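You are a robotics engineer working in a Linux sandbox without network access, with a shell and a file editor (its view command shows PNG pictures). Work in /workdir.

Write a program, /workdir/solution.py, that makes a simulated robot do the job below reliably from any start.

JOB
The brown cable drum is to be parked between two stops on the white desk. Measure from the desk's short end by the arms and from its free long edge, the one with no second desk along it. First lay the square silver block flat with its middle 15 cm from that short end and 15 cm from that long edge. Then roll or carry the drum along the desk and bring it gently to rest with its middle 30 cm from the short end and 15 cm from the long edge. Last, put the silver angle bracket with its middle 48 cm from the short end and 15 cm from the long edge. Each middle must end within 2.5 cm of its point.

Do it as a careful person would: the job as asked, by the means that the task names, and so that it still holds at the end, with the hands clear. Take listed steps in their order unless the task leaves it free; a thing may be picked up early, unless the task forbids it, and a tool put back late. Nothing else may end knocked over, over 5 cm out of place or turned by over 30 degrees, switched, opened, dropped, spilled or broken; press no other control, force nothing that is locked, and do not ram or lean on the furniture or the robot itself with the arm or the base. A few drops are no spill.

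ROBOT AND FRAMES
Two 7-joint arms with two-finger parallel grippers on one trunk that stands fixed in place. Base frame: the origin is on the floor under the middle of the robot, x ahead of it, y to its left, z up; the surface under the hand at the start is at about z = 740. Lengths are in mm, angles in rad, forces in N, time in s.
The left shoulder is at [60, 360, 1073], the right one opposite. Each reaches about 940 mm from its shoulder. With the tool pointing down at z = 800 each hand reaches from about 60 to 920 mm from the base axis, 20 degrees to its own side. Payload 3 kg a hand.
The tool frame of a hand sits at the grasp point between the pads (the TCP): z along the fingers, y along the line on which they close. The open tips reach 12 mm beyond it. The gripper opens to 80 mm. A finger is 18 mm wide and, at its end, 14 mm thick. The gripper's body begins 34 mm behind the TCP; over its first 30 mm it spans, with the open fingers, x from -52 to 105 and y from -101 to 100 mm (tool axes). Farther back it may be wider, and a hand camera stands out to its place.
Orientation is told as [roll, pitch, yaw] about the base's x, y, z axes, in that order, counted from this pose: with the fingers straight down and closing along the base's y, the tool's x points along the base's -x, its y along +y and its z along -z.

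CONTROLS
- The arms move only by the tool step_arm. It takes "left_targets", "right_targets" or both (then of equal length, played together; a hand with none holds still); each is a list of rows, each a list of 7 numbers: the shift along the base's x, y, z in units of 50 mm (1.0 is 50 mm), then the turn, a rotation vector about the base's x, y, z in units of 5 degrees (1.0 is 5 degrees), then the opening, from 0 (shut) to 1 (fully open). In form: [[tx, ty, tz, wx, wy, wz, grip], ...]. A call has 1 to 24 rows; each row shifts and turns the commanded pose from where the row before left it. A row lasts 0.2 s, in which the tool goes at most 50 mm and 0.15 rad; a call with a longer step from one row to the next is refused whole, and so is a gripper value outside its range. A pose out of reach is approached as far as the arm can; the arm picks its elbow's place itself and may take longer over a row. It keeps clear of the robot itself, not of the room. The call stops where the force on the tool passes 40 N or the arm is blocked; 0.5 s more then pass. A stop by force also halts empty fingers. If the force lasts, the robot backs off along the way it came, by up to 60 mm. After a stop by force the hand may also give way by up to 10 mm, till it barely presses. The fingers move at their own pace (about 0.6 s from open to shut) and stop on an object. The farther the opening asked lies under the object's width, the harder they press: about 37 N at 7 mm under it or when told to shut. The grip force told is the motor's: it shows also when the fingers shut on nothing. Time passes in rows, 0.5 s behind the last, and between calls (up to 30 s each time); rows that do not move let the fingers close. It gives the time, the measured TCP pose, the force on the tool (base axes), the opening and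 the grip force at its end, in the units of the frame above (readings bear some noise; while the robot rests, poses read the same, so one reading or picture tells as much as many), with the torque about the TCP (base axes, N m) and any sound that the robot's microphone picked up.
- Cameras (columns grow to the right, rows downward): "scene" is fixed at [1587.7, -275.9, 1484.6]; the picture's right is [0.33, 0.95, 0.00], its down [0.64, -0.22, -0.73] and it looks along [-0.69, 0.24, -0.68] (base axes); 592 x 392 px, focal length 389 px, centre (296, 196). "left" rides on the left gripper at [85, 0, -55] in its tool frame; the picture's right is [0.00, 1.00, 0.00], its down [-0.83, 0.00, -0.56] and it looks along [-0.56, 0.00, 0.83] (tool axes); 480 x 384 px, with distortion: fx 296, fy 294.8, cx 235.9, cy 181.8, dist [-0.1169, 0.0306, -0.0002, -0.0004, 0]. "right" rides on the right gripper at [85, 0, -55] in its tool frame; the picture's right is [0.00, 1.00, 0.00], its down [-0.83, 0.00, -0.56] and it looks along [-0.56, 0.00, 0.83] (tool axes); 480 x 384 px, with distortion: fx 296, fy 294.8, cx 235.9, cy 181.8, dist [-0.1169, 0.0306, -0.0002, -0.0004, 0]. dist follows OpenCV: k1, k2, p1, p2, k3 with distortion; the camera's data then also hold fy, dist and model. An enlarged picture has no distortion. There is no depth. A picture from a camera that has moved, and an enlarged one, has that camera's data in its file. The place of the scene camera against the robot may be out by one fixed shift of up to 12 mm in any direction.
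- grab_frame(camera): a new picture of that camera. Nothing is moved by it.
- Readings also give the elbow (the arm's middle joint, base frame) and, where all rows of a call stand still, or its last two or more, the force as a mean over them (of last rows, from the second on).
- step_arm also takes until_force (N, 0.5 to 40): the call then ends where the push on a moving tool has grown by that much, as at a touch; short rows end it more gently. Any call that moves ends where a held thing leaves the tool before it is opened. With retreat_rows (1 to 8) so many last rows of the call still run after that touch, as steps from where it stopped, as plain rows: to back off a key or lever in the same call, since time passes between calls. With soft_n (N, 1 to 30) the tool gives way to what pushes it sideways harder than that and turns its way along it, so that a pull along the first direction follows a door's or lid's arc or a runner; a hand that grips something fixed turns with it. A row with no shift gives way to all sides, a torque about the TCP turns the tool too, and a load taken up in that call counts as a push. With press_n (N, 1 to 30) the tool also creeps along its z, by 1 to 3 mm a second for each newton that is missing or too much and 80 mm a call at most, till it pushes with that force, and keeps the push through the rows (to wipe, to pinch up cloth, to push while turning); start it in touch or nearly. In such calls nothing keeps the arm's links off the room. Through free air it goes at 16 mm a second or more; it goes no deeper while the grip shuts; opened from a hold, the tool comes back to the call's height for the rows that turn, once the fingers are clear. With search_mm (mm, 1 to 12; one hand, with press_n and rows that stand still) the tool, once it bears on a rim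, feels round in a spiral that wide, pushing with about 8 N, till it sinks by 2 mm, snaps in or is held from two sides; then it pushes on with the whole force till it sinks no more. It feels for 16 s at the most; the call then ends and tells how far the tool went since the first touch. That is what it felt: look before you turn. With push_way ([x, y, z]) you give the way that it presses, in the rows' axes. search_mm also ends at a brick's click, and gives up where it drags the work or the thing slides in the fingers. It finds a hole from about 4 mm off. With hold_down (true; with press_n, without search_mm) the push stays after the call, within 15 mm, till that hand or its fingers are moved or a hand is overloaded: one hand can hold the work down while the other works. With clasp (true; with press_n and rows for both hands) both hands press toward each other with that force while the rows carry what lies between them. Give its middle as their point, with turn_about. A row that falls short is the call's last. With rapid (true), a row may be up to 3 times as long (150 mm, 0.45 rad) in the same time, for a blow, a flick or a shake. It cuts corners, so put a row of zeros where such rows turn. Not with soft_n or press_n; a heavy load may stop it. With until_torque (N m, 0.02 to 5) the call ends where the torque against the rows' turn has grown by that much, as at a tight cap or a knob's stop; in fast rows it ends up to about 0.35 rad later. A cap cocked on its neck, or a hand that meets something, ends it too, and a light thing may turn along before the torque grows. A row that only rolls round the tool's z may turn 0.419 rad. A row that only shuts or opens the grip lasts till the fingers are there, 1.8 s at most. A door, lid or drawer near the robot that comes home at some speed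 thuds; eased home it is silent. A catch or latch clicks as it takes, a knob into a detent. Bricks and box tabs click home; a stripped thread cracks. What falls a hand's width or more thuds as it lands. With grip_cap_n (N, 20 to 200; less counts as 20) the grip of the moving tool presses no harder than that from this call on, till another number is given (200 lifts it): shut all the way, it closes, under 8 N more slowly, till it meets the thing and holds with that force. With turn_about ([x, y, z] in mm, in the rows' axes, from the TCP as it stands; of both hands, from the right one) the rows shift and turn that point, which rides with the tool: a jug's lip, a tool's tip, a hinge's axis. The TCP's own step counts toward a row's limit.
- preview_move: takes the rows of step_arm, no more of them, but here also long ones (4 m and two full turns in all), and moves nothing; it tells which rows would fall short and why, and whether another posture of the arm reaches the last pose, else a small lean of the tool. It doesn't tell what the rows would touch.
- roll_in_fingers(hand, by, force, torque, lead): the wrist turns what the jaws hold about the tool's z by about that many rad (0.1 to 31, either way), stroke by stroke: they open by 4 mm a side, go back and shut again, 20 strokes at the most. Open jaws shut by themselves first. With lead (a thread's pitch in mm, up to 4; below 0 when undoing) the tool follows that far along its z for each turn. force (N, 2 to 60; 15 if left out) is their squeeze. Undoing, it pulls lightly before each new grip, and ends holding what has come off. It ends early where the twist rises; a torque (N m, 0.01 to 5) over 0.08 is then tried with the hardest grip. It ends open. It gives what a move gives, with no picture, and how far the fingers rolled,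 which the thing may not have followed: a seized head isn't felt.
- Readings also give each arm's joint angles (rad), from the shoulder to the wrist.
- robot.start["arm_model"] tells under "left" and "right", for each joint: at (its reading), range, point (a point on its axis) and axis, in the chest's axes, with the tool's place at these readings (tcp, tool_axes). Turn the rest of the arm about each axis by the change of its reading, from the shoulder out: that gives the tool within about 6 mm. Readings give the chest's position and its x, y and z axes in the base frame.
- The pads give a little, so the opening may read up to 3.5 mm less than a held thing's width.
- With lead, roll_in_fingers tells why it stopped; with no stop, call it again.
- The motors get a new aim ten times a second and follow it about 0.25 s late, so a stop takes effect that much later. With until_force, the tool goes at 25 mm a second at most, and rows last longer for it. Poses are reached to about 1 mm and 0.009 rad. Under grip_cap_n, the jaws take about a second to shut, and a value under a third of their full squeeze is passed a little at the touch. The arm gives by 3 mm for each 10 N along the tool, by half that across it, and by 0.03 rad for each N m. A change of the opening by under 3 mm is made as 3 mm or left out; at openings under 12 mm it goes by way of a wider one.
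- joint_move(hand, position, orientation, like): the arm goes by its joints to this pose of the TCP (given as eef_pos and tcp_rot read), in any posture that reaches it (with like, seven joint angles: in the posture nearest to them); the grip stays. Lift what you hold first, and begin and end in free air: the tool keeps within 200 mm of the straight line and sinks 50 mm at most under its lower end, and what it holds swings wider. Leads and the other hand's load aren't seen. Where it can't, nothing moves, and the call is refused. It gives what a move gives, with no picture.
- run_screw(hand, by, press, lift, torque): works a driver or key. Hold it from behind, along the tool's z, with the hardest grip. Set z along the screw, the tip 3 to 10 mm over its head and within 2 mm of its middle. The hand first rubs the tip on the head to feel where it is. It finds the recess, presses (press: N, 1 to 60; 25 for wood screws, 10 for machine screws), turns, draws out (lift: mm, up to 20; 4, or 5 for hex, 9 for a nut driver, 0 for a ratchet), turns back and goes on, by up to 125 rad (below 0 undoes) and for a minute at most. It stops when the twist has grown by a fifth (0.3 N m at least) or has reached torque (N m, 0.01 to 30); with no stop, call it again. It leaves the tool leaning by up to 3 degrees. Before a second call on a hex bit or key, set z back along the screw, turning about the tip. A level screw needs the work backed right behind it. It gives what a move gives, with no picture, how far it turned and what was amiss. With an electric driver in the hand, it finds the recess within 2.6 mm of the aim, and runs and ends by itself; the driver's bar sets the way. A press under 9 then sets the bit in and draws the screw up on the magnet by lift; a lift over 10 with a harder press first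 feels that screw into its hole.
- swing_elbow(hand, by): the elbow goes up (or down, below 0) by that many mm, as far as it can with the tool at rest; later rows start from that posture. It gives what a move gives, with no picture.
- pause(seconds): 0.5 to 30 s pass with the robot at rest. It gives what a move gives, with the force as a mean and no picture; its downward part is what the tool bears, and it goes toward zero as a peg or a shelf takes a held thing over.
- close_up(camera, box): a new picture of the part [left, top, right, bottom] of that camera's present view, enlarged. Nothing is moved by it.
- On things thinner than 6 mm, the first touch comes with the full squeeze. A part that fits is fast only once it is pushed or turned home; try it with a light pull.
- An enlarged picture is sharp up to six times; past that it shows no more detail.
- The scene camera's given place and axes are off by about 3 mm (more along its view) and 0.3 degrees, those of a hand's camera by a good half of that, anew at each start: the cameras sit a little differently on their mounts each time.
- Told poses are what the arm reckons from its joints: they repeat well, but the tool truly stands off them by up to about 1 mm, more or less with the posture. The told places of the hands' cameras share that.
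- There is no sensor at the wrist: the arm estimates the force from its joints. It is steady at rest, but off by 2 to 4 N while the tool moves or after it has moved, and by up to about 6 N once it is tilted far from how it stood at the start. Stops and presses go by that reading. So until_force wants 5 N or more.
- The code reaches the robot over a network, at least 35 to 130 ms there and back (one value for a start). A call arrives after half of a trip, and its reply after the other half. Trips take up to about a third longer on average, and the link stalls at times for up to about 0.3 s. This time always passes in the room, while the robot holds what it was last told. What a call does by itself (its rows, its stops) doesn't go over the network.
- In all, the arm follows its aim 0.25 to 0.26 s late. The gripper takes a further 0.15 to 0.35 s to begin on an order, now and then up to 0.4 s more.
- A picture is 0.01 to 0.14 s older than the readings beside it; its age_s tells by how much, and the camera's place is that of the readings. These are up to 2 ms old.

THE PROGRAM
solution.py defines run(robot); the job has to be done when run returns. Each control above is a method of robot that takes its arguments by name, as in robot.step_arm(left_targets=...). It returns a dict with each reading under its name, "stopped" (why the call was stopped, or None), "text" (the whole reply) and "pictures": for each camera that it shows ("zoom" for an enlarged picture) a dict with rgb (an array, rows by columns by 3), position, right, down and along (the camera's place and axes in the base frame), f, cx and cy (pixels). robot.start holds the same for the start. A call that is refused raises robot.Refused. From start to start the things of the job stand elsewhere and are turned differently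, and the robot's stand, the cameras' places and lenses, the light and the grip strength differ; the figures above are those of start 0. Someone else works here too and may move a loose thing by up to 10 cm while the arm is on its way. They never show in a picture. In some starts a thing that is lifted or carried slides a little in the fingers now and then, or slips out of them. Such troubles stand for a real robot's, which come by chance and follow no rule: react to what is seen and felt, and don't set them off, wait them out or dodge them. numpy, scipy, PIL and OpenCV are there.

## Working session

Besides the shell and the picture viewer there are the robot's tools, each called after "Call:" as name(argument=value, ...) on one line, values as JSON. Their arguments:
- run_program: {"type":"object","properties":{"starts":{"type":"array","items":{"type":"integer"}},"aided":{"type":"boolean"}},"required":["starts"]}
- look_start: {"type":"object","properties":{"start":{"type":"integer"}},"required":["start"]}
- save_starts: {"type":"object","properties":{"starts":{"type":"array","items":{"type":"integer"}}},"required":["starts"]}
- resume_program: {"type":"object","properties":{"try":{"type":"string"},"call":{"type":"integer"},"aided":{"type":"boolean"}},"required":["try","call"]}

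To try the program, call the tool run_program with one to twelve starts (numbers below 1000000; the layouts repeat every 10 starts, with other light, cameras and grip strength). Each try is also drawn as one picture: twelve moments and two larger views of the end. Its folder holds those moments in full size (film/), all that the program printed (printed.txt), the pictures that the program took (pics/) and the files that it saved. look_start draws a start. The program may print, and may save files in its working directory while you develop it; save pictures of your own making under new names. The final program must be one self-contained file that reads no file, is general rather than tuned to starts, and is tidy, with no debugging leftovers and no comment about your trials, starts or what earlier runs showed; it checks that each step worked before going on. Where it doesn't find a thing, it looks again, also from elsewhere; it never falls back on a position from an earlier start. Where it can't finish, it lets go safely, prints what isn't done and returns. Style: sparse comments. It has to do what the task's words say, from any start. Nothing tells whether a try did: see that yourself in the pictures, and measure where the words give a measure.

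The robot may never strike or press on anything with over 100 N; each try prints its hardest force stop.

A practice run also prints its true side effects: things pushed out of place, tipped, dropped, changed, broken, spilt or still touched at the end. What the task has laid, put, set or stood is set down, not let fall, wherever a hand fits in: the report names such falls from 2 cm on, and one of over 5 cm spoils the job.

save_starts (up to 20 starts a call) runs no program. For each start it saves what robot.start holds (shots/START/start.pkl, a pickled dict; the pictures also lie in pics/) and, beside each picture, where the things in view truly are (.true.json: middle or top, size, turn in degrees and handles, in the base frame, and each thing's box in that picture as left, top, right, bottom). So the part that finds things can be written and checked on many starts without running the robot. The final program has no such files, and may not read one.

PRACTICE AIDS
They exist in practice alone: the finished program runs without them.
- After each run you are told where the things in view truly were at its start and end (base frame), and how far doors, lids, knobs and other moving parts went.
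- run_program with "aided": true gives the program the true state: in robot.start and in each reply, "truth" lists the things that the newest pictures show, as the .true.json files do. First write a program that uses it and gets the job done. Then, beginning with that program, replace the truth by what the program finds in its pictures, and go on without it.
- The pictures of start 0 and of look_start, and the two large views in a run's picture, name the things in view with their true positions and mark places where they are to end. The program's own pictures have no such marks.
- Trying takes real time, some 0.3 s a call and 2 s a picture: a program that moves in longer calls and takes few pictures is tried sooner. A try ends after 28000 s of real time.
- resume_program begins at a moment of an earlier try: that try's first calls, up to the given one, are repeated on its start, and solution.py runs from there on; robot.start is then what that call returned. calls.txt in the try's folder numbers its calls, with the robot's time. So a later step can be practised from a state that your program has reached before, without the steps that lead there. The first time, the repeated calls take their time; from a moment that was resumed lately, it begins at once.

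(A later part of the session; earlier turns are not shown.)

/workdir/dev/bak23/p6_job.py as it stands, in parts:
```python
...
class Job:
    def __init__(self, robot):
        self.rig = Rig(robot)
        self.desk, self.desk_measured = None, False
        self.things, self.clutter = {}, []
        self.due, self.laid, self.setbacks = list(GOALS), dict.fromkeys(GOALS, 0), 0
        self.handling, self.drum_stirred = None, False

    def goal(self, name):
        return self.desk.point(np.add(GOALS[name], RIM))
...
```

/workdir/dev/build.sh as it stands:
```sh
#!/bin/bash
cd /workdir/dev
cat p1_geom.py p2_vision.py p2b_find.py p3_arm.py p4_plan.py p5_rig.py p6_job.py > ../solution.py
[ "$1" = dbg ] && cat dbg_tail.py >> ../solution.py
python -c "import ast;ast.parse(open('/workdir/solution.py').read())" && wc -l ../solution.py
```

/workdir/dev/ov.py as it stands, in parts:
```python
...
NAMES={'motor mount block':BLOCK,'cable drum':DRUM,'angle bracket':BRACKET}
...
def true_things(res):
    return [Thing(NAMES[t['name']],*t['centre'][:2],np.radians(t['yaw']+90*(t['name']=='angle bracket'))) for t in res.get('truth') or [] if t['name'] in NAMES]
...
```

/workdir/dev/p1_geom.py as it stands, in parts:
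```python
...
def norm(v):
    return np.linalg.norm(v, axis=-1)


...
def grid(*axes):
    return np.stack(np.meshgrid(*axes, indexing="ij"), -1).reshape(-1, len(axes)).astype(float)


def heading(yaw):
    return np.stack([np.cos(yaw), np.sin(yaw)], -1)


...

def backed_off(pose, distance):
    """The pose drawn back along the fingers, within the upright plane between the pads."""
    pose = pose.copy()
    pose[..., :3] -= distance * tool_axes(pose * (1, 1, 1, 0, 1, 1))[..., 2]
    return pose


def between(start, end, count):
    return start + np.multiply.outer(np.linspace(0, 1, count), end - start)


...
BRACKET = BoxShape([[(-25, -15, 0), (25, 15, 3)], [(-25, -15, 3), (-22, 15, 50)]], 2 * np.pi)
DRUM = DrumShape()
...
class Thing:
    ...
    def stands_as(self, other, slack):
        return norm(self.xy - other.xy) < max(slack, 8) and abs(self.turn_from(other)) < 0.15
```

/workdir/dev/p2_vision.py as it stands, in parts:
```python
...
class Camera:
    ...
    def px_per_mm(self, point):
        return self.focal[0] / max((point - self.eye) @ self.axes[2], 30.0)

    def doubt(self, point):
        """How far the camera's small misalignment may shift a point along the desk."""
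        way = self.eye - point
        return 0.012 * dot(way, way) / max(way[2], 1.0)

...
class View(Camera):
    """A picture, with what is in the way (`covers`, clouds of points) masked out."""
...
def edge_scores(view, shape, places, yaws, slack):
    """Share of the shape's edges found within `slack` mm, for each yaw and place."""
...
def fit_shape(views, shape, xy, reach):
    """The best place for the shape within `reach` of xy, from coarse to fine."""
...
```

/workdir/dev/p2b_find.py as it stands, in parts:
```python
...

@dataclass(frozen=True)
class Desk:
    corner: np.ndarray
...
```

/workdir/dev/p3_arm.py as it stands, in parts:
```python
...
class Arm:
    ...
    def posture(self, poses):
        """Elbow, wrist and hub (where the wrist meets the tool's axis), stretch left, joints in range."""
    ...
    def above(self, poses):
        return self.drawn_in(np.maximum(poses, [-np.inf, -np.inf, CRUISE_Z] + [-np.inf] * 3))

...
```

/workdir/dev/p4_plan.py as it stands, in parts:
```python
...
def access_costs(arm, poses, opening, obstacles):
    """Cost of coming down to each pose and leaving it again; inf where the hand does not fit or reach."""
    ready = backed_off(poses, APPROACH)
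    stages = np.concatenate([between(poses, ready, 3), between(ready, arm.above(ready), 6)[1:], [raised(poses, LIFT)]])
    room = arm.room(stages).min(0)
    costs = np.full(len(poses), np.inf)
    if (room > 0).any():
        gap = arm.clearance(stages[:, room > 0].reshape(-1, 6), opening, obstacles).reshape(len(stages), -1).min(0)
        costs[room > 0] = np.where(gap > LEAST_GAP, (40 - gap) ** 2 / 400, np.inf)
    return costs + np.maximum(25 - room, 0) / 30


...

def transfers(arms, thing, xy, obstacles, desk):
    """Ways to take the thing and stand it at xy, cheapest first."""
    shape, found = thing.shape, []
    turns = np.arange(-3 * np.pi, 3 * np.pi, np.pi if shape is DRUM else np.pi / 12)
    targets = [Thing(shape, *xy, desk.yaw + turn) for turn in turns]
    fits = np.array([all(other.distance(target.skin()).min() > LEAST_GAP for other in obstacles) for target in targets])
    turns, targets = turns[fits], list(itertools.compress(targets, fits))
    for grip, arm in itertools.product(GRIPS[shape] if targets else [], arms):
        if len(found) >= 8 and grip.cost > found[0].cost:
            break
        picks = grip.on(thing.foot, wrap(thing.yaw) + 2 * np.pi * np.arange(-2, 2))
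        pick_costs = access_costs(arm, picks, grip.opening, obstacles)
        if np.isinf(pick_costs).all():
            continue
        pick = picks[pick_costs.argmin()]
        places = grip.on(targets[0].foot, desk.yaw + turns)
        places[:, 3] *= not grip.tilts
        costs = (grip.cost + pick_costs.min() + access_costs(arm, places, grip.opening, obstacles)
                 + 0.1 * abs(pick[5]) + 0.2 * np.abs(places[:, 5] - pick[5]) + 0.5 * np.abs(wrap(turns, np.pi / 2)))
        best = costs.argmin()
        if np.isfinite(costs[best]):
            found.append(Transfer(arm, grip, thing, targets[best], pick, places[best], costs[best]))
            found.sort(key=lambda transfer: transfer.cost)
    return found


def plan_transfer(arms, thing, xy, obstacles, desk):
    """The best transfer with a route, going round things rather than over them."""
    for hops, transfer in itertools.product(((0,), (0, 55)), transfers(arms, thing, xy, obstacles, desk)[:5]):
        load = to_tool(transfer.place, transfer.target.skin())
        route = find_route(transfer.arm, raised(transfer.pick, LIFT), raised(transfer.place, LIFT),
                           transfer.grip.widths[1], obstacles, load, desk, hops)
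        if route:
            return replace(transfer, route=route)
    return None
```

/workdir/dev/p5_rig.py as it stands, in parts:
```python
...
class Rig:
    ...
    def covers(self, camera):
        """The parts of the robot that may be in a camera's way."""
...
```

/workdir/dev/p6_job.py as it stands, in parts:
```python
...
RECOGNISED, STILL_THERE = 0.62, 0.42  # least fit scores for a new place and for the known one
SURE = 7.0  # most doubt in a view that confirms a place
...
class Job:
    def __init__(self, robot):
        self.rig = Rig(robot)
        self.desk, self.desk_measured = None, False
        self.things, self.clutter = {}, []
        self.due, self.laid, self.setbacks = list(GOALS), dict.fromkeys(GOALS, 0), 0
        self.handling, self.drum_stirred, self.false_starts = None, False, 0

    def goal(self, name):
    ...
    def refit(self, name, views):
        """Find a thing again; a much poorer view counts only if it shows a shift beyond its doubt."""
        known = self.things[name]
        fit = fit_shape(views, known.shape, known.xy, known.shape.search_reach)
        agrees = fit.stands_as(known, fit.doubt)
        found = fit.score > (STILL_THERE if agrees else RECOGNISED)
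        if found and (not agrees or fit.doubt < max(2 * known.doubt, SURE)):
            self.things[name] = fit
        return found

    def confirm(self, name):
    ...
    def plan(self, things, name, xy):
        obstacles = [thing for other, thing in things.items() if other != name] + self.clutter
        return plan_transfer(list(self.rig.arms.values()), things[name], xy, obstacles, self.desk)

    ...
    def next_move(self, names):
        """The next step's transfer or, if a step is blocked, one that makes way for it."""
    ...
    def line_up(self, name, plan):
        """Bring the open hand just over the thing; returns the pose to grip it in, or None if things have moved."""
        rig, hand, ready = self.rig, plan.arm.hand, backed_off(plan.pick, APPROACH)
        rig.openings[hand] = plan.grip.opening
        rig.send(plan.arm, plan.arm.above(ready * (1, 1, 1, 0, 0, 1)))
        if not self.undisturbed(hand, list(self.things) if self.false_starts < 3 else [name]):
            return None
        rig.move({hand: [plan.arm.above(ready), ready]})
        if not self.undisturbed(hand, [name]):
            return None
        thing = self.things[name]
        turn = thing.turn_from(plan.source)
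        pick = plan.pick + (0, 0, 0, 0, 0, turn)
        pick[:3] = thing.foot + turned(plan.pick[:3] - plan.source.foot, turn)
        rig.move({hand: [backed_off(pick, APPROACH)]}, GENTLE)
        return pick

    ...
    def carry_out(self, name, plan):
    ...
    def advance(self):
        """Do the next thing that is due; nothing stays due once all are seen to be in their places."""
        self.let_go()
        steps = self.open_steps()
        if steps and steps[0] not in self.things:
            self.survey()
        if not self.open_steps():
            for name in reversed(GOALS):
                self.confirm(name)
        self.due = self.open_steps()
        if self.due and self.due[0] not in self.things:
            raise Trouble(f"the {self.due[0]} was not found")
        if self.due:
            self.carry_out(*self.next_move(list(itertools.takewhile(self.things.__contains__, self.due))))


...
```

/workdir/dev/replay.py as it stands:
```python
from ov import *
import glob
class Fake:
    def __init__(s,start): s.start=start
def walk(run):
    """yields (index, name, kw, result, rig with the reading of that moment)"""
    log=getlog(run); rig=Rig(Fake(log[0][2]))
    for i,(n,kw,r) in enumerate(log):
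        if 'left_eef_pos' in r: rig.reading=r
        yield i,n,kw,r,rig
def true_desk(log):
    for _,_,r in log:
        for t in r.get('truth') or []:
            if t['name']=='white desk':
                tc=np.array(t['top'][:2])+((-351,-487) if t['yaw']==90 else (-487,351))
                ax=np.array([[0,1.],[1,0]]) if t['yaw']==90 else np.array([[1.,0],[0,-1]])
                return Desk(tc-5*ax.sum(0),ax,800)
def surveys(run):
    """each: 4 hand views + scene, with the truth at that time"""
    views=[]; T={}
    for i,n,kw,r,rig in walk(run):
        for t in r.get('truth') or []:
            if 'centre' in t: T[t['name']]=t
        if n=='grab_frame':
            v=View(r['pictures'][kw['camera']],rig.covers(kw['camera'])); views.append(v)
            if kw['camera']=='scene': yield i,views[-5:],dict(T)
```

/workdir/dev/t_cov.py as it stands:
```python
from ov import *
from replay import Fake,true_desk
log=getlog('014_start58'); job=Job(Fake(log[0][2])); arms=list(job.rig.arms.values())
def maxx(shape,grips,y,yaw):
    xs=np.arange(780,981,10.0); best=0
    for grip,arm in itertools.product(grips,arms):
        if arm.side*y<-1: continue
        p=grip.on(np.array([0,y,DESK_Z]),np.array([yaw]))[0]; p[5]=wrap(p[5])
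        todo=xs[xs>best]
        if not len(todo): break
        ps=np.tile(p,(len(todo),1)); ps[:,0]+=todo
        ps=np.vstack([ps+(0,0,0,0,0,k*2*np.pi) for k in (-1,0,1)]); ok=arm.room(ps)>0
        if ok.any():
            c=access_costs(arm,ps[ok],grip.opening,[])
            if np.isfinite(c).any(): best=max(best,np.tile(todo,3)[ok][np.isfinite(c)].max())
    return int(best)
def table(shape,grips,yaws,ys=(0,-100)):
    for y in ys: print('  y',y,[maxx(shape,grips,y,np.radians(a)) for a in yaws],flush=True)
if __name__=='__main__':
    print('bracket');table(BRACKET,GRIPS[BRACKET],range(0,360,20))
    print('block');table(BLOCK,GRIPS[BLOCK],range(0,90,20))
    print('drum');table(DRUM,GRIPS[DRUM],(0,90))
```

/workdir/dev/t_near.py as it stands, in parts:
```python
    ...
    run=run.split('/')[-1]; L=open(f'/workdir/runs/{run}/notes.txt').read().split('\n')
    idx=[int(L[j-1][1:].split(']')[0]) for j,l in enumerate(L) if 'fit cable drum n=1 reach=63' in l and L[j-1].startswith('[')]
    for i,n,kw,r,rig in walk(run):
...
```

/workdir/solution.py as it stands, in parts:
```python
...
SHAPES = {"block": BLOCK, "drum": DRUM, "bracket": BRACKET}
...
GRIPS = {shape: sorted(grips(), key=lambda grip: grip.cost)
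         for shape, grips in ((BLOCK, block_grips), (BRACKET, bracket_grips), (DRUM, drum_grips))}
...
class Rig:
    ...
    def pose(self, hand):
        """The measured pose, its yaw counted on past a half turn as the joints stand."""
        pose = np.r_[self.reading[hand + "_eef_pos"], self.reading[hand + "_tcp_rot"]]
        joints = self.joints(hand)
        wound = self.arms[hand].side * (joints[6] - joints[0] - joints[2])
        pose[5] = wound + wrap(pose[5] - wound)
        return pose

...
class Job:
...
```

Call:
run_program(starts=[4000,4001,4002,4003,4004,4006,4008,4009], aided=true)

```text
start 4000: the program ran to its end; ended at 124 s after 74 calls; force stops 0; side effects: none; picture: runs/028_start4000/film.png
truly, at the start (base frame, mm): motor mount block middle [622.0, -146.0, 748.0], turned -13.0 degrees; white desk top [900.0, 100.0, 740.0], turned 90.0 degrees; cable drum middle [707.0, 99.0, 838.0], turned 90.0 degrees; angle bracket middle [649.0, 286.0, 765.0], turned 135.0 degrees; nylon gear middle [950.0, -241.0, 747.0], turned 90.0 degrees
truly, at the end (base frame, mm): motor mount block middle [694.0, -236.0, 748.0], turned 0.0 degrees; white desk top [900.0, 100.0, 740.0], turned 90.0 degrees; cable drum middle [693.0, -87.0, 838.0], turned 90.0 degrees; angle bracket middle [695.0, 91.0, 765.0], turned 91.0 degrees
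The block stands 1 mm from its point.
The drum stands 3 mm from its point.
The bracket stands 1 mm from its point.
Done.

start 4001: the program ran to its end; ended at 189 s after 121 calls; force stops 0; side effects: none; picture: runs/028_start4001/film.png
truly, at the start (base frame, mm): motor mount block middle [693.0, -136.0, 748.0], turned -47.0 degrees; white desk top [900.0, 0.0, 740.0], turned 90.0 degrees; cable drum middle [725.0, 66.0, 838.0], turned 90.0 degrees; angle bracket middle [670.0, 335.0, 765.0], turned -46.0 degrees
truly, at the end (base frame, mm): motor mount block middle [696.0, -337.0, 748.0], turned -90.0 degrees; white desk top [900.0, 0.0, 740.0], turned 90.0 degrees; cable drum middle [694.0, -186.0, 838.0], turned 91.0 degrees; angle bracket middle [694.0, -7.0, 765.0], turned -90.0 degrees
The block stands 2 mm from its point.
Looking again: the drum has slid in the fingers.
The drum stands 0 mm from its point.
The bracket stands 1 mm from its point.
Done.

start 4002: the program ran to its end; ended at 641 s after 379 calls; force stops 0; side effects: none; picture: runs/028_start4002/film.png
truly, at the start (base frame, mm): motor mount block middle [571.0, 15.0, 748.0], turned 46.0 degrees; white desk top [700.0, -250.0, 740.0], turned 0.0 degrees; cable drum middle [617.0, -363.0, 838.0], turned 0.0 degrees; angle bracket middle [861.0, -183.0, 765.0], turned -62.0 degrees; nylon gear middle [383.0, -300.0, 747.0], turned 0.0 degrees
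truly, at the end (base frame, mm): motor mount block middle [364.0, -50.0, 748.0], turned 90.0 degrees; white desk top [700.0, -250.0, 740.0], turned 0.0 degrees; cable drum middle [515.0, -51.0, 838.0], turned 0.0 degrees; angle bracket middle [861.0, -183.0, 765.0], turned -62.0 degrees; nylon gear middle [383.0, -300.0, 747.0], turned 0.0 degrees
The block stands 1 mm from its point.
The drum stands 2 mm from its point.
Looking again: the right hand fell short of its aim.
Looking again: the right hand fell short of its aim.
Looking again: the right hand fell short of its aim.
Looking again: the right hand fell short of its aim.
Looking again: the right hand fell short of its aim.
Looking again: the right hand fell short of its aim.
Looking again: the right hand fell short of its aim.
Looking again: the right hand fell short of its aim.
Looking again: the right hand fell short of its aim.
Looking again: the right hand fell short of its aim.
Looking again: the right hand fell short of its aim.
Looking again: the right hand fell short of its aim.
Looking again: the right hand fell short of its aim.
Looking again: the right hand fell short of its aim.
Looking again: the right hand fell short of its aim.
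Not done: bracket

start 4003: the program ran to its end; ended at 181 s after 113 calls; force stops 0; side effects: none; picture: runs/028_start4003/film.png
truly, at the start (base frame, mm): motor mount block middle [598.0, 86.0, 748.0], turned 60.0 degrees; white desk top [900.0, 0.0, 740.0], turned 90.0 degrees; cable drum middle [845.0, 146.0, 838.0], turned 90.0 degrees; angle bracket middle [690.0, 242.0, 765.0], turned 159.0 degrees
truly, at the end (base frame, mm): motor mount block middle [695.0, -336.0, 748.0], turned 90.0 degrees; white desk top [900.0, 0.0, 740.0], turned 90.0 degrees; cable drum middle [695.0, -187.0, 838.0], turned 90.0 degrees; angle bracket middle [696.0, -9.0, 765.0], turned -179.0 degrees
The block stands 2 mm from its point.
Looking again: the drum has slid in the fingers.
The drum stands 2 mm from its point.
The bracket stands 1 mm from its point.
Done.

start 4004: the program ran to its end; ended at 593 s after 369 calls; force stops 0; side effects: none; picture: runs/028_start4004/film.png
truly, at the start (base frame, mm): motor mount block middle [456.0, -18.0, 748.0], turned -159.0 degrees; white desk top [700.0, -200.0, 740.0], turned 0.0 degrees; cable drum middle [642.0, -28.0, 838.0], turned 0.0 degrees; angle bracket middle [779.0, 115.0, 765.0], turned 62.0 degrees; nylon gear middle [450.0, -185.0, 747.0], turned 0.0 degrees
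truly, at the end (base frame, mm): motor mount block middle [362.0, 2.0, 748.0], turned 180.0 degrees; white desk top [700.0, -200.0, 740.0], turned 0.0 degrees; cable drum middle [509.0, 1.0, 838.0], turned 0.0 degrees; angle bracket middle [779.0, 115.0, 765.0], turned 62.0 degrees
The block stands 1 mm from its point.
The drum stands 2 mm from its point.
Looking again: the bracket is no longer where it was.
Looking again: the bracket is no longer where it was.
Looking again: the bracket is no longer where it was.
Looking again: the bracket is no longer where it was.
Looking again: the bracket is no longer where it was.
Looking again: the left hand fell short of its aim.
Looking again: the left hand fell short of its aim.
Looking again: the left hand fell short of its aim.
Looking again: the left hand fell short of its aim.
Looking again: the left hand fell short of its aim.
Looking again: the left hand fell short of its aim.
Looking again: the left hand fell short of its aim.
Looking again: the left hand fell short of its aim.
Looking again: the bracket is no longer where it was.
Looking again: the bracket is no longer where it was.
Not done: bracket

start 4006: the program ran to its end; ended at 136 s after 80 calls; force stops 0; side effects: none; picture: runs/028_start4006/film.png
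truly, at the start (base frame, mm): motor mount block middle [802.0, -78.0, 748.0], turned -56.0 degrees; white desk top [900.0, 0.0, 740.0], turned 90.0 degrees; cable drum middle [853.0, 101.0, 838.0], turned 90.0 degrees; angle bracket middle [747.0, 328.0, 765.0], turned -35.0 degrees
truly, at the end (base frame, mm): motor mount block middle [700.0, -337.0, 748.0], turned -89.0 degrees; white desk top [900.0, 0.0, 740.0], turned 90.0 degrees; cable drum middle [697.0, -187.0, 840.0], turned 91.0 degrees; angle bracket middle [692.0, -8.0, 765.0], turned -89.0 degrees
The block stands 2 mm from its point.
The drum stands 3 mm from its point.
The bracket stands 3 mm from its point.
Done.

start 4008: the program ran to its end; ended at 239 s after 121 calls; force stops 0; side effects: none; picture: runs/028_start4008/film.png
truly, at the start (base frame, mm): motor mount block middle [539.0, -56.0, 748.0], turned -100.0 degrees; white desk top [700.0, -200.0, 740.0], turned 0.0 degrees; cable drum middle [750.0, -64.0, 838.0], turned 0.0 degrees; angle bracket middle [756.0, 20.0, 765.0], turned 126.0 degrees; nylon gear middle [360.0, -250.0, 747.0], turned 0.0 degrees
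truly, at the end (base frame, mm): motor mount block middle [366.0, -1.0, 748.0], turned -89.0 degrees; white desk top [700.0, -200.0, 740.0], turned 0.0 degrees; cable drum middle [514.0, 0.0, 838.0], turned 0.0 degrees; angle bracket middle [695.0, -2.0, 765.0], turned 60.0 degrees
The drum stands 329 mm from its point.
The block stands 2 mm from its point.
The drum stands 2 mm from its point.
The bracket stands 2 mm from its point.
Done.

start 4009: the program ran to its end; ended at 157 s after 92 calls; force stops 0; side effects: none; picture: runs/028_start4009/film.png
truly, at the start (base frame, mm): motor mount block middle [580.0, -188.0, 748.0], turned -170.0 degrees; white desk top [700.0, -150.0, 740.0], turned 0.0 degrees; cable drum middle [828.0, -380.0, 838.0], turned 0.0 degrees; angle bracket middle [650.0, -109.0, 765.0], turned 64.0 degrees; nylon gear middle [450.0, -338.0, 747.0], turned 0.0 degrees
truly, at the end (base frame, mm): motor mount block middle [364.0, 53.0, 748.0], turned -180.0 degrees; white desk top [700.0, -150.0, 740.0], turned 0.0 degrees; cable drum middle [516.0, 52.0, 838.0], turned 0.0 degrees; angle bracket middle [692.0, 51.0, 765.0], turned 32.0 degrees; nylon gear middle [450.0, -338.0, 747.0], turned 0.0 degrees
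The block stands 2 mm from its point.
The drum stands 3 mm from its point.
The bracket stands 2 mm from its point.
Done.
```

```bash
cd /workdir && for r in runs/028_*; do echo $r; grep -E "PLAN bracket" $r/notes.txt | cut -c1-140; done; awk '/PLAN bracket/{f=1} f' runs/028_start4002/notes.txt | cut -c1-175 | head -24
```

```text
runs/028_start4000
  PLAN bracket left open=36 pick=[665.0, 300.0, 779.0] [0.0, -35.0, -45.0] place=[718.0, 94.0, 779.0] [0.0, -35.0, -90.0] via=[] cost=5.8 cl
runs/028_start4001
  PLAN bracket left open=36 pick=[652.0, 317.0, 779.0] [0.0, -35.0, -47.0] place=[669.0, -7.0, 779.0] [0.0, -35.0, -90.0] via=[] cost=5.8 cl
runs/028_start4002
  PLAN bracket right open=56 pick=[840.0, -192.0, 779.0] [0.0, 60.0, -151.0] place=[699.0, -74.0, 779.0] [0.0, 60.0, -75.0] via=[] cost=7.0 
  PLAN bracket right open=56 pick=[834.0, -195.0, 779.0] [0.0, 60.0, -152.0] place=[699.0, -74.0, 779.0] [0.0, 60.0, -75.0] via=[] cost=7.0 
  PLAN bracket right open=56 pick=[837.0, -195.0, 779.0] [0.0, 60.0, -153.0] place=[699.0, -74.0, 779.0] [0.0, 60.0, -75.0] via=[] cost=7.0 
  PLAN bracket right open=56 pick=[836.0, -195.0, 779.0] [0.0, 60.0, -152.0] place=[699.0, -74.0, 779.0] [0.0, 60.0, -75.0] via=[] cost=7.0 
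  PLAN bracket right open=56 pick=[834.0, -195.0, 779.0] [0.0, 60.0, -152.0] place=[699.0, -74.0, 779.0] [0.0, 60.0, -75.0] via=[] cost=7.0 
  PLAN bracket right open=56 pick=[837.0, -196.0, 779.0] [0.0, 60.0, -152.0] place=[699.0, -74.0, 779.0] [0.0, 60.0, -75.0] via=[] cost=7.0 
  PLAN bracket right open=56 pick=[835.0, -195.0, 779.0] [0.0, 60.0, -151.0] place=[699.0, -74.0, 779.0] [0.0, 60.0, -75.0] via=[] cost=7.0 
  PLAN bracket right open=56 pick=[835.0, -195.0, 779.0] [0.0, 60.0, -152.0] place=[699.0, -74.0, 779.0] [0.0, 60.0, -75.0] via=[] cost=7.0 
  PLAN bracket right open=56 pick=[834.0, -195.0, 779.0] [0.0, 60.0, -152.0] place=[699.0, -74.0, 779.0] [0.0, 60.0, -75.0] via=[] cost=7.0 
  PLAN bracket right open=56 pick=[834.0, -195.0, 779.0] [0.0, 60.0, -152.0] place=[699.0, -74.0, 779.0] [0.0, 60.0, -75.0] via=[] cost=7.0 
  PLAN bracket right open=56 pick=[834.0, -195.0, 779.0] [0.0, 60.0, -152.0] place=[699.0, -74.0, 779.0] [0.0, 60.0, -75.0] via=[] cost=7.0 
  PLAN bracket right open=56 pick=[834.0, -195.0, 779.0] [0.0, 60.0, -152.0] place=[699.0, -74.0, 779.0] [0.0, 60.0, -75.0] via=[] cost=7.0 
  PLAN bracket right open=56 pick=[836.0, -195.0, 779.0] [0.0, 60.0, -153.0] place=[699.0, -74.0, 779.0] [0.0, 60.0, -75.0] via=[] cost=7.0 
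  PLAN bracket right open=56 pick=[835.0, -195.0, 779.0] [0.0, 60.0, -152.0] place=[699.0, -74.0, 779.0] [0.0, 60.0, -75.0] via=[] cost=7.0 
  PLAN bracket right open=56 pick=[836.0, -196.0, 779.0] [0.0, 60.0, -153.0] place=[699.0, -74.0, 779.0] [0.0, 60.0, -75.0] via=[] cost=7.0 
runs/028_start4003
  PLAN bracket left open=56 pick=[698.0, 265.0, 779.0] [0.0, -35.0, -111.0] place=[696.0, 16.0, 779.0] [0.0, -35.0, -90.0] via=[] cost=6.6 c
runs/028_start4004
  PLAN bracket left open=56 pick=[797.0, 102.0, 779.0] [0.0, -35.0, -28.0] place=[673.0, -15.0, 779.0] [0.0, -35.0, -135.0] via=[[673.0, 32.
  PLAN bracket left open=56 pick=[796.0, 106.0, 779.0] [0.0, -35.0, -27.0] place=[673.0, -15.0, 779.0] [0.0, -35.0, -135.0] via=[[673.0, 36.
  PLAN bracket left open=56 pick=[796.0, 106.0, 779.0] [0.0, -35.0, -27.0] place=[673.0, -15.0, 779.0] [0.0, -35.0, -135.0] via=[[673.0, 36.
  PLAN bracket left open=56 pick=[796.0, 106.0, 779.0] [0.0, -35.0, -27.0] place=[673.0, -15.0, 779.0] [0.0, -35.0, -135.0] via=[[673.0, 36.
  PLAN bracket left open=56 pick=[796.0, 106.0, 779.0] [0.0, -35.0, -27.0] place=[673.0, -15.0, 779.0] [0.0, -35.0, -135.0] via=[[673.0, 36.
  PLAN bracket left open=56 pick=[796.0, 106.0, 779.0] [0.0, 60.0, 152.0] place=[678.0, -19.0, 779.0] [0.0, 60.0, 60.0] via=[[678.0, 36.0, 8
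  PLAN bracket left open=56 pick=[796.0, 106.0, 779.0] [0.0, 60.0, 152.0] place=[678.0, -19.0, 779.0] [0.0, 60.0, 60.0] via=[[678.0, 36.0, 8
  PLAN bracket left open=56 pick=[796.0, 106.0, 779.0] [0.0, 60.0, 152.0] place=[678.0, -19.0, 779.0] [0.0, 60.0, 60.0] via=[[678.0, 36.0, 8
  PLAN bracket left open=56 pick=[796.0, 106.0, 779.0] [0.0, 60.0, 152.0] place=[678.0, -19.0, 779.0] [0.0, 60.0, 60.0] via=[[678.0, 36.0, 8
  PLAN bracket left open=56 pick=[795.0, 105.0, 779.0] [0.0, 60.0, 152.0] place=[678.0, -19.0, 779.0] [0.0, 60.0, 60.0] via=[[678.0, 36.0, 8
  PLAN bracket left open=56 pick=[796.0, 107.0, 779.0] [0.0, -28.0, -26.0] place=[669.0, -10.0, 779.0] [0.0, -28.0, -150.0] via=[[669.0, 37.
  PLAN bracket left open=56 pick=[796.0, 106.0, 779.0] [0.0, 60.0, 152.0] place=[678.0, -19.0, 779.0] [0.0, 60.0, 60.0] via=[[678.0, 36.0, 8
  PLAN bracket left open=56 pick=[796.0, 106.0, 779.0] [0.0, 60.0, 152.0] place=[678.0, -19.0, 779.0] [0.0, 60.0, 60.0] via=[[678.0, 36.0, 8
  PLAN bracket left open=56 pick=[796.0, 106.0, 779.0] [0.0, -35.0, -27.0] place=[673.0, -15.0, 779.0] [0.0, -35.0, -135.0] via=[[673.0, 36.
  PLAN bracket left open=56 pick=[796.0, 106.0, 779.0] [0.0, -35.0, -27.0] place=[673.0, -15.0, 779.0] [0.0, -35.0, -135.0] via=[[673.0, 36.
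runs/028_start4006
  PLAN bracket left open=36 pick=[731.0, 308.0, 779.0] [0.0, -35.0, -34.0] place=[669.0, -7.0, 779.0] [0.0, -35.0, -89.0] via=[] cost=5.8 cl
runs/028_start4008
  PLAN bracket left open=36 pick=[776.0, 30.0, 779.0] [0.0, -35.0, -54.0] place=[716.0, -12.0, 779.0] [0.0, -35.0, -120.0] via=[] cost=6.4 c
runs/028_start4009
  PLAN bracket right open=56 pick=[671.0, -118.0, 779.0] [0.0, -35.0, 154.0] place=[704.0, 32.0, 779.0] [0.0, -35.0, 120.0] via=[] cost=7.7 
  PLAN bracket right open=56 pick=[840.0, -192.0, 779.0] [0.0, 60.0, -151.0] place=[699.0, -74.0, 779.0] [0.0, 60.0, -75.0] via=[] cost=7.0 clutter=[[405.0, -295.0]] corner=[2
[65] t=100.5 right n=16 [657, -135, 1010] [0, 6, -76] F=[-1.5, 1.6, -1.0] w=55.9 g=0.1 q=[0.1, 0.3, 0.3, 1.8, 0.0, 1.0, 1.7]  stop=None
[66] t=103.7 right n=16 [768, -198, 1002] [0, 1, -136] F=[-0.3, 1.0, -0.6] w=55.9 g=0.0 q=[1.0, 1.4, -1.7, 1.3, 1.4, 1.7, 2.1]  stop=None
[67] swing_elbow {'hand': 'right', 'by': 300} -> q=[1.0, 1.4, -1.7, 1.3, 1.4, 1.7, 2.1] [768.6, -198.3, 1001.6] stop=None
>>> Looking again: the right hand fell short of its aim.
[68] t=108.1 left n=15 [415, 391, 1165] [0, 12, 0] F=[0.4, 1.2, 1.7] w=66.4 g=0.1 q=[0.2, -0.5, -0.2, 2.3, -0.1, 1.6, 0.0] | right n=15 [599, -249, 1091] [0, 13, -68] F=[-0.6,
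[69] t=111.7 left n=15 [429, 300, 1180] [0, 25, 0] F=[0.1, 2.4, 1.4] w=66.4 g=0.2 q=[0.3, -0.3, -0.1, 2.1, 0.0, 1.8, 0.2] | right n=15 [430, -299, 1180] [0, 25, 0] F=[0.0, 0.9
[70] swing_elbow {'hand': 'right', 'by': 300} -> q=[2.4, 0.4, -2.4, 2.0, 0.2, 1.8, -0.1] [429.4, -299.2, 1179.7] stop=None
[71] grab_frame {'camera': 'left'}
[72] grab_frame {'camera': 'right'}
[73] t=115.5 left n=7 [601, 250, 1150] [0, 6, 0] F=[-1.7, 0.8, 1.5] w=66.4 g=0.1 q=[0.3, 0.0, -0.1, 1.8, 0.0, 1.4, 0.2] | right n=7 [600, -250, 1150] [0, 6, 0] F=[-1.5, 0.6, -
[74] grab_frame {'camera': 'left'}
[75] grab_frame {'camera': 'right'}
[76] grab_frame {'camera': 'scene'}
    fit cable drum n=1 reach=105 at [512.0, -26.0] -> [513.5, -50.2] yaw=-1 score=0.57 err=[-1.5, 0.8] dyaw=-1.1 z=838.0 tilt=0
    fit cable drum n=1 reach=105 at [510.0, -52.0] -> [510.5, -54.7] yaw=0 score=0.80 err=[-4.5, -3.7] dyaw=0.0 z=838.0 tilt=0
    fit cable drum n=1 reach=105 at [543.0, -7.0] -> [515.2, -50.4] yaw=0 score=0.25 err=[0.2, 0.6] dyaw=0.0 z=838.0 tilt=0
    fit cable drum n=1 reach=105 at [542.0, -56.0] -> [511.8, -55.1] yaw=0 score=0.68 err=[-3.2, -4.1] dyaw=0.0 z=838.0 tilt=0
    fit cable drum n=1 reach=105 at [559.0, -77.0] -> [525.5, -54.7] yaw=0 score=0.70 err=[10.5, -3.7] dyaw=0.0 z=838.0 tilt=0
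[77] t=119.7 left n=11 [400, 481, 1150] [0, 0, 0] F=[0.6, 0.9, 2.2] w=66.4 g=0.0 q=[0.1, -0.7, -0.3, 2.5, -0.2, 1.3, -0.1]  stop=None
[78] t=122.0 right n=9 [484, -59, 1120] [0, 11, 0] F=[-1.0, -0.4, -1.5] w=55.9 g=0.1 q=[2.4, 0.1, -1.9, 1.9, 0.2, 1.4, 0.5]  stop=None
[79] t=123.0 right n=2 [485, -60, 1130] [0, 11, 0] F=[-0.1, 0.2, -1.4] w=55.9 g=0.0 q=[2.4, 0.1, -1.9, 1.9, 0.2, 1.4, 0.5]  stop=None
[80] joint_move {'hand': 'right', 'position': [484.3, -59.4, 1130.0], 'orientation': [0.004999999999999893, 0.19600000000000017, 0.004000000000000448], 'like': [0.543000000000
[81] t=127.6 right n=2 [484, -60, 1120] [0, 11, 0] F=[-1.4, 1.4, -1.0] w=55.9 g=0.1 q=[0.7, -0.0, -0.1, 1.9, 0.1, 1.4, 0.6]  stop=None
```

```bash
cd /workdir/dev && awk '/PLAN bracket/{f=1} f' ../runs/028_start4004/notes.txt | cut -c1-175 | head -12; for s in 4000 4001 4003 4006 4008 4009; do awk '/PLAN bracket/{f=1} f' ../runs/028_start$s/notes.txt | grep "fit angle" | head -3 | cut -c48-120 | tr '\n' '|'; echo; done; i=$(awk '/PLAN bracket/{f=1} f' ../runs/028_start4004/notes.txt | awk '/>>>/{exit} {print}' | grep -E "close_up|grab_frame" | tail -2 | sed 's/^\[\([0-9]*\)\].*/\1/' | tr '\n' ' '); echo $i; python ov.py 028_start4004 $i
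```

```text
  PLAN bracket left open=56 pick=[797.0, 102.0, 779.0] [0.0, -35.0, -28.0] place=[673.0, -15.0, 779.0] [0.0, -35.0, -135.0] via=[[673.0, 32.0, 804.0]] cost=7.8 clutter=[[435.0
[54] t=78.6 left n=11 [770, 117, 1000] [0, 0, -28] F=[-1.6, 0.3, 1.1] w=55.9 g=0.1 q=[-0.0, 0.8, 0.6, 1.2, -0.4, 1.3, 0.0]  stop=None
[55] swing_elbow {'hand': 'left', 'by': 300} -> q=[0.1, 0.8, 0.4, 1.2, -0.3, 1.3, -0.0] [770.1, 117.6, 999.2] stop=None
[56] close_up {'camera': 'left', 'box': [141, 20, 330, 171]}
    fit angle bracket n=1 reach=30 at [776.0, 113.0] -> [778.2, 114.6] yaw=153 score=0.78 err=[-0.8, -0.4] dyaw=1.0 z=765.0 tilt=0
[57] t=83.4 left n=14 [769, 116, 824] [0, -35, -28] F=[-0.7, -2.4, -1.3] w=55.9 g=0.1 q=[0.1, 0.8, 0.2, 1.8, -0.3, -0.0, 0.0]  stop=None
[58] grab_frame {'camera': 'left'}
    fit angle bracket n=1 reach=30 at [778.0, 115.0] -> [810.2, 97.5] yaw=327 score=0.53 err=[31.2, -17.5] dyaw=174.6 z=765.0 tilt=0
>>> Looking again: the bracket is no longer where it was.
[59] t=85.8 left n=7 [769, 117, 1001] [0, -35, -28] F=[0.1, 0.0, -1.3] w=55.9 g=0.0 q=[-0.1, 0.5, 0.4, 1.8, -0.2, 0.3, -0.0]  stop=None
[60] t=89.5 left n=16 [430, 299, 1180] [0, 25, 0] F=[-0.5, -0.6, -0.4] w=55.9 g=0.1 q=[-0.3, -0.3, 0.4, 2.1, 0.1, 1.8, 0.0] | right n=16 [430, -299, 1180] [0, 25, 0] F=[0.4, 0
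[61] grab_frame {'camera': 'left'}
84.0] -> [647.0, 285.4] yaw=225 score=0.94 err=[-2.0, -0.6] dyaw=-0.0 z=7|85.0] -> [646.8, 286.0] yaw=226 score=0.84 err=[-2.2, 0.0] dyaw=1.1 z=765|4.0] -> [693.4, 93.2] yaw=180 score=0.82 err=[-1.6, 2.2] dyaw=-1.0 z=765.|
33.0] -> [669.1, 336.4] yaw=44 score=0.91 err=[-0.9, 1.4] dyaw=-0.1 z=765|36.0] -> [668.4, 336.4] yaw=45 score=0.82 err=[-1.6, 1.4] dyaw=1.0 z=765.|7.0] -> [693.1, -6.5] yaw=0 score=0.82 err=[-0.9, 0.5] dyaw=0.0 z=765.0 t|
43.0] -> [689.9, 242.9] yaw=248 score=0.75 err=[-0.1, 0.9] dyaw=-0.8 z=76|43.0] -> [689.8, 244.6] yaw=247 score=0.88 err=[-0.2, 2.6] dyaw=-1.9 z=76|7.0] -> [696.9, -6.5] yaw=272 score=0.76 err=[0.9, 2.5] dyaw=1.2 z=765.0 |
27.0] -> [745.0, 328.0] yaw=55 score=0.92 err=[-2.0, 0.0] dyaw=-0.3 z=765|28.0] -> [744.4, 329.0] yaw=57 score=0.84 err=[-2.6, 1.0] dyaw=2.0 z=765.|7.0] -> [690.0, -5.8] yaw=-1 score=0.79 err=[-2.0, 2.2] dyaw=-2.1 z=765.0|
6.0] -> [754.2, 19.0] yaw=216 score=0.92 err=[-1.8, -1.0] dyaw=0.4 z=765.|9.0] -> [754.2, 19.8] yaw=217 score=0.79 err=[-1.8, -0.2] dyaw=0.7 z=765.|0.0] -> [693.4, -1.2] yaw=150 score=0.85 err=[-1.6, 0.8] dyaw=-0.0 z=765.|
108.0] -> [650.8, -110.4] yaw=154 score=0.76 err=[0.8, -1.4] dyaw=0.5 z=7|110.0] -> [649.9, -108.8] yaw=152 score=0.89 err=[-0.1, 0.2] dyaw=-1.7 z=|3.0] -> [690.6, 50.8] yaw=125 score=0.80 err=[-1.4, -0.2] dyaw=3.2 z=765.|
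56 58
```

View /workdir/dev/ov.png

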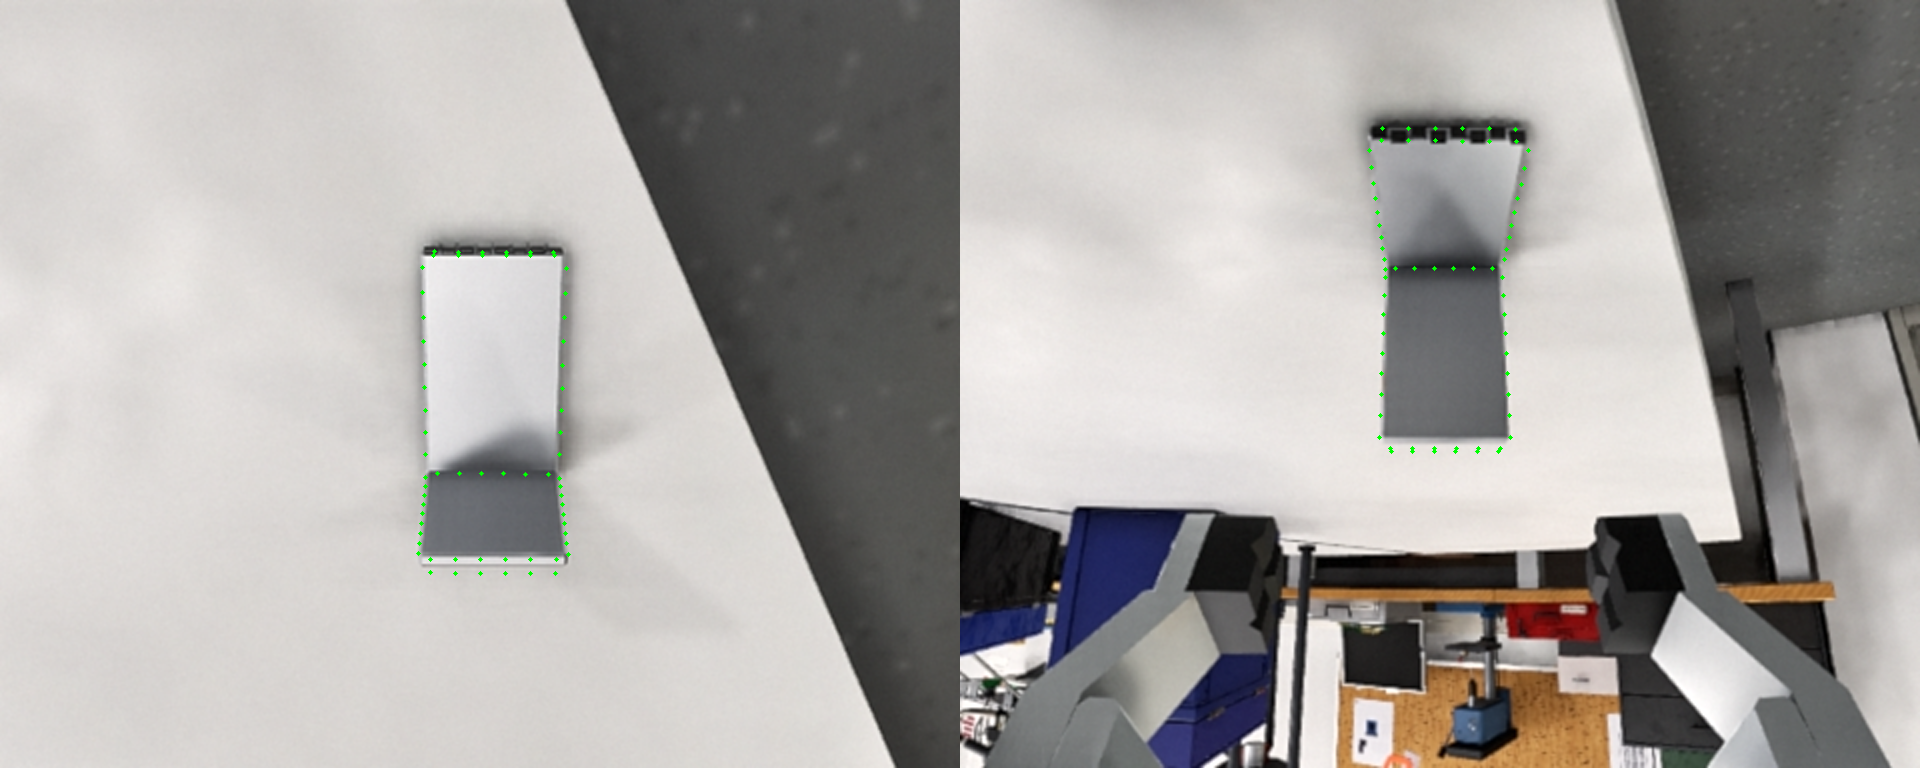

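```bash
cd /workdir/dev && cat > t_low.py <<'EOF'
from replay import *
for i,n,kw,r,rig in walk('028_start4004'):
    if i==58:
        v=View(r['pictures']['left'],rig.covers('left')); t=[t for t in true_things(r) if t.shape is BRACKET][0]
        print('eye',v.eye.round(),'doubt',v.doubt(t.middle),'px/mm',v.px_per_mm(t.middle))
        for reach in (0,5,30): print(reach,fit_shape([v],BRACKET,t.xy,reach))
        for slack in (1.75,1.0,0.7):
            off=np.arange(-4,4.1,1); s=edge_scores(v,BRACKET,t.xy+grid(off,off),t.yaw+np.radians([-3,0,3]),slack); print(slack,s.max().round(2))
        yaws=np.radians(np.arange(0,360,7.5)); off=np.arange(-30,31,2.5); pl=t.xy+grid(off,off)
        s=edge_scores(v,BRACKET,pl,yaws,1.75)
        for k in np.argsort(-s.ravel())[:6]: print((pl[k%len(pl)]-t.xy),round(np.degrees(yaws[k//len(pl)])),s.flat[k].round(2))
EOF
python t_low.py | sed 's/<__main__[^>]*>//'
```

```text
eye [680. 164. 820.] doubt 3.3367125683060137 px/mm 2.407925328283197
0 Thing(shape=<ov.BoxShape object at 0x7fcdf51ca710>, x=np.float64(779.375), y=np.float64(115.0), yaw=np.float64(2.6507188014663874), score=np.float64(0.48300557264407634), doubt=np.float64(3.3530056010928986))
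5 Thing(shape=<ov.BoxShape object at 0x7fcdf51ca710>, x=np.float64(774.25), y=np.float64(116.75), yaw=np.float64(2.6310838473814515), score=np.float64(0.4563283311616207), doubt=np.float64(3.0987617486338825))
30 Thing(shape=<ov.BoxShape object at 0x7fcdf51ca710>, x=np.float64(811.25), y=np.float64(99.125), yaw=np.float64(5.929756133650733), score=np.float64(0.5117100097689458), doubt=np.float64(5.358440027322409))
1.75 0.71
1.0 0.57
0.7 0.48
[-5.   2.5] 150 0.68
[-2.5  2.5] 150 0.68
[0. 0.] 150 0.64
[-5.  0.] 158 0.63
[-2.5  0. ] 158 0.62
[ 30.  -22.5] 315 0.61
```

```bash
cd /workdir/dev && python - <<'EOF'
import glob
def s(a,b):
    fs=[f for f in glob.glob('p[0-9]*.py') if a in open(f).read()]; assert len(fs)==1,(a,fs)
    t=open(fs[0]).read(); assert t.count(a)==1; open(fs[0],'w').write(t.replace(a,b))
s('''def backed_off(pose, distance):''','''def levelled(pose):
    return pose * (1, 1, 1, 0, 0, 1)


def backed_off(pose, distance):''')
s('plan.arm.above(ready * (1, 1, 1, 0, 0, 1))','plan.arm.above(levelled(ready))')
s('''    room = arm.room(stages).min(0)
''','''    *_, can_level = arm.posture(between(arm.above(ready), arm.above(levelled(ready)), 4))
    room = np.where(can_level.all(0), arm.room(stages).min(0), -1.0)
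''')
s('''@dataclass(frozen=True)
class Grip:''','''@dataclass(frozen=True, eq=False)
class Grip:''')
s('''def transfers(arms, thing, xy, obstacles, desk):
    """Ways to take the thing and stand it at xy, cheapest first."""
    shape, found = thing.shape, []
''','''def transfers(arms, thing, xy, obstacles, desk, failed):
    """Ways to take the thing and stand it at xy, cheapest first; one that keeps failing there grows dear."""
    shape, found = thing.shape, []
    failed = [(transfer.arm, transfer.grip) for transfer in failed if transfer.source.stands_as(thing, 15)]
''')
s('''        best = costs.argmin()
''','''        costs += 3 * max(failed.count((arm, grip)) - 1, 0)
        best = costs.argmin()
''')
s('''def plan_transfer(arms, thing, xy, obstacles, desk):''','''def plan_transfer(arms, thing, xy, obstacles, desk, failed):''')
s('''transfers(arms, thing, xy, obstacles, desk)[:5]):''','''transfers(arms, thing, xy, obstacles, desk, failed)[:5]):''')
s('''things[name], xy, obstacles, self.desk)''','''things[name], xy, obstacles, self.desk, self.unfinished)''')
s('''        self.handling, self.drum_stirred, self.false_starts = None, False, 0
''','''        self.handling, self.drum_stirred = None, False
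        self.false_starts, self.unfinished = 0, []
''')
s('''            self.carry_out(*self.next_move(list(itertools.takewhile(self.things.__contains__, self.due))))
''','''            name, plan = self.next_move(list(itertools.takewhile(self.things.__contains__, self.due)))
            self.unfinished.append(plan)
            self.carry_out(name, plan)
            self.unfinished.pop()
''')
s('''        fit = fit_shape(views, known.shape, known.xy, known.shape.search_reach)
        agrees = fit.stands_as(known, fit.doubt)
        found = fit.score > (STILL_THERE if agrees else RECOGNISED)
        if found and (not agrees or fit.doubt < max(2 * known.doubt, SURE)):
            self.things[name] = fit
        return found
''','''        for reach in (known.shape.search_reach, 0):
            fit = fit_shape(views, known.shape, known.xy, reach)
            agrees = fit.stands_as(known, fit.doubt)
            if fit.score > (STILL_THERE if agrees else RECOGNISED):
                if not agrees or fit.doubt < max(2 * known.doubt, SURE):
                    self.things[name] = fit
                return True
        return False
''')
EOF
python t_cov.py; cat > t_local.py <<'EOF'
from replay import *
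# how well does the local fit score where the thing is NOT (shifted known place), compared with the wide fit?
rng=np.random.default_rng(0); rows=[]
for path in sorted(glob.glob('/workdir/runs/026_*'))[:8]:
    run=path.split('/')[-1]; notes=open(path+'/notes.txt').read().split('\n'); want={}
    for a,b in zip(notes,notes[1:]):
        if a.startswith('[') and ('reach=30 ' in b or 'reach=63 ' in b) and 'n=1' in b: want[int(a[1:a.index(']')])]=b
    for i,n,kw,r,rig in walk(run):
        if i in want:
            v=View(list(r['pictures'].values())[0],rig.covers(kw['camera']))
            for t in true_things(r):
                if [k for k,s in NAMES.items() if s is t.shape][0] in want[i]:
                    d=rng.uniform(14,60)*heading(t.yaw+rng.integers(4)*np.pi/2); known=replace(t,x=t.x+d[0],y=t.y+d[1])
                    wide=fit_shape([v],t.shape,known.xy,t.shape.search_reach); loc=fit_shape([v],t.shape,known.xy,0)
                    ok=wide.score>(STILL_THERE if wide.stands_as(known,wide.doubt) else RECOGNISED)
                    rows.append((t.shape is DRUM,norm(d),ok,wide.score,loc.score,loc.stands_as(known,loc.doubt)))
rows=np.array(rows,float); sec=rows[rows[:,2]==0]
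print(len(rows),'second tries',len(sec),'falsely still there',sec[(sec[:,5]==1)&(sec[:,4]>STILL_THERE)].round(2),'max local',sec[sec[:,5]==1][:,4].max().round(2))
EOF
python t_local.py
```

```text
bracket
  y 0 [870, 880, 880, 860, 860, 860, 850, 840, 830, 820, 830, 840, 850, 860, 860, 860, 880, 880]
  y -100 [910, 920, 910, 890, 900, 900, 890, 870, 860, 870, 870, 870, 850, 870, 890, 900, 890, 900]
block
  y 0 [860, 850, 850, 860, 850]
  y -100 [890, 890, 900, 890, 890]
drum
  y 0 [930, 900]
  y -100 [960, 920]
119 second tries 40 falsely still there [] max local 0.35
```

```bash
cd /workdir/dev && cat > exp_high.py <<'EOF'


# test only: the first block and bracket moves may use only the steepest grips that can be planned
_grips, _plan, _job_run = dict(GRIPS), Job.plan, run


def run(robot):
    flip = int(np.asarray(robot.start["pictures"]["scene"]["rgb"]).sum()) % 2

    def plan(self, things, name, xy):
        shape = SHAPES[name]
        full = _grips[shape]
        tiers = [full]
        if name == "bracket" and not self.laid[name]:
            tiers = [[g for g in full if g.pose[4] > 1.0], [g for g in full if g.pose[4] > 0.8], [g for g in full if g.pose[4] < -0.55], full]
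        if name == "block" and not self.laid[name]:
            tiers = [[g for g in full if g.pose[4] > 0.65 and (g.opening > 70 or flip)], [g for g in full if g.pose[4] > 0.5], full]
        for GRIPS[shape] in tiers:
            found = _plan(self, things, name, xy)
            if found:
                return found
    Job.plan = plan
    _job_run(robot)
EOF
./build.sh dbg; cat exp_high.py >> ../solution.py
```

```text
1368 ../solution.py
```

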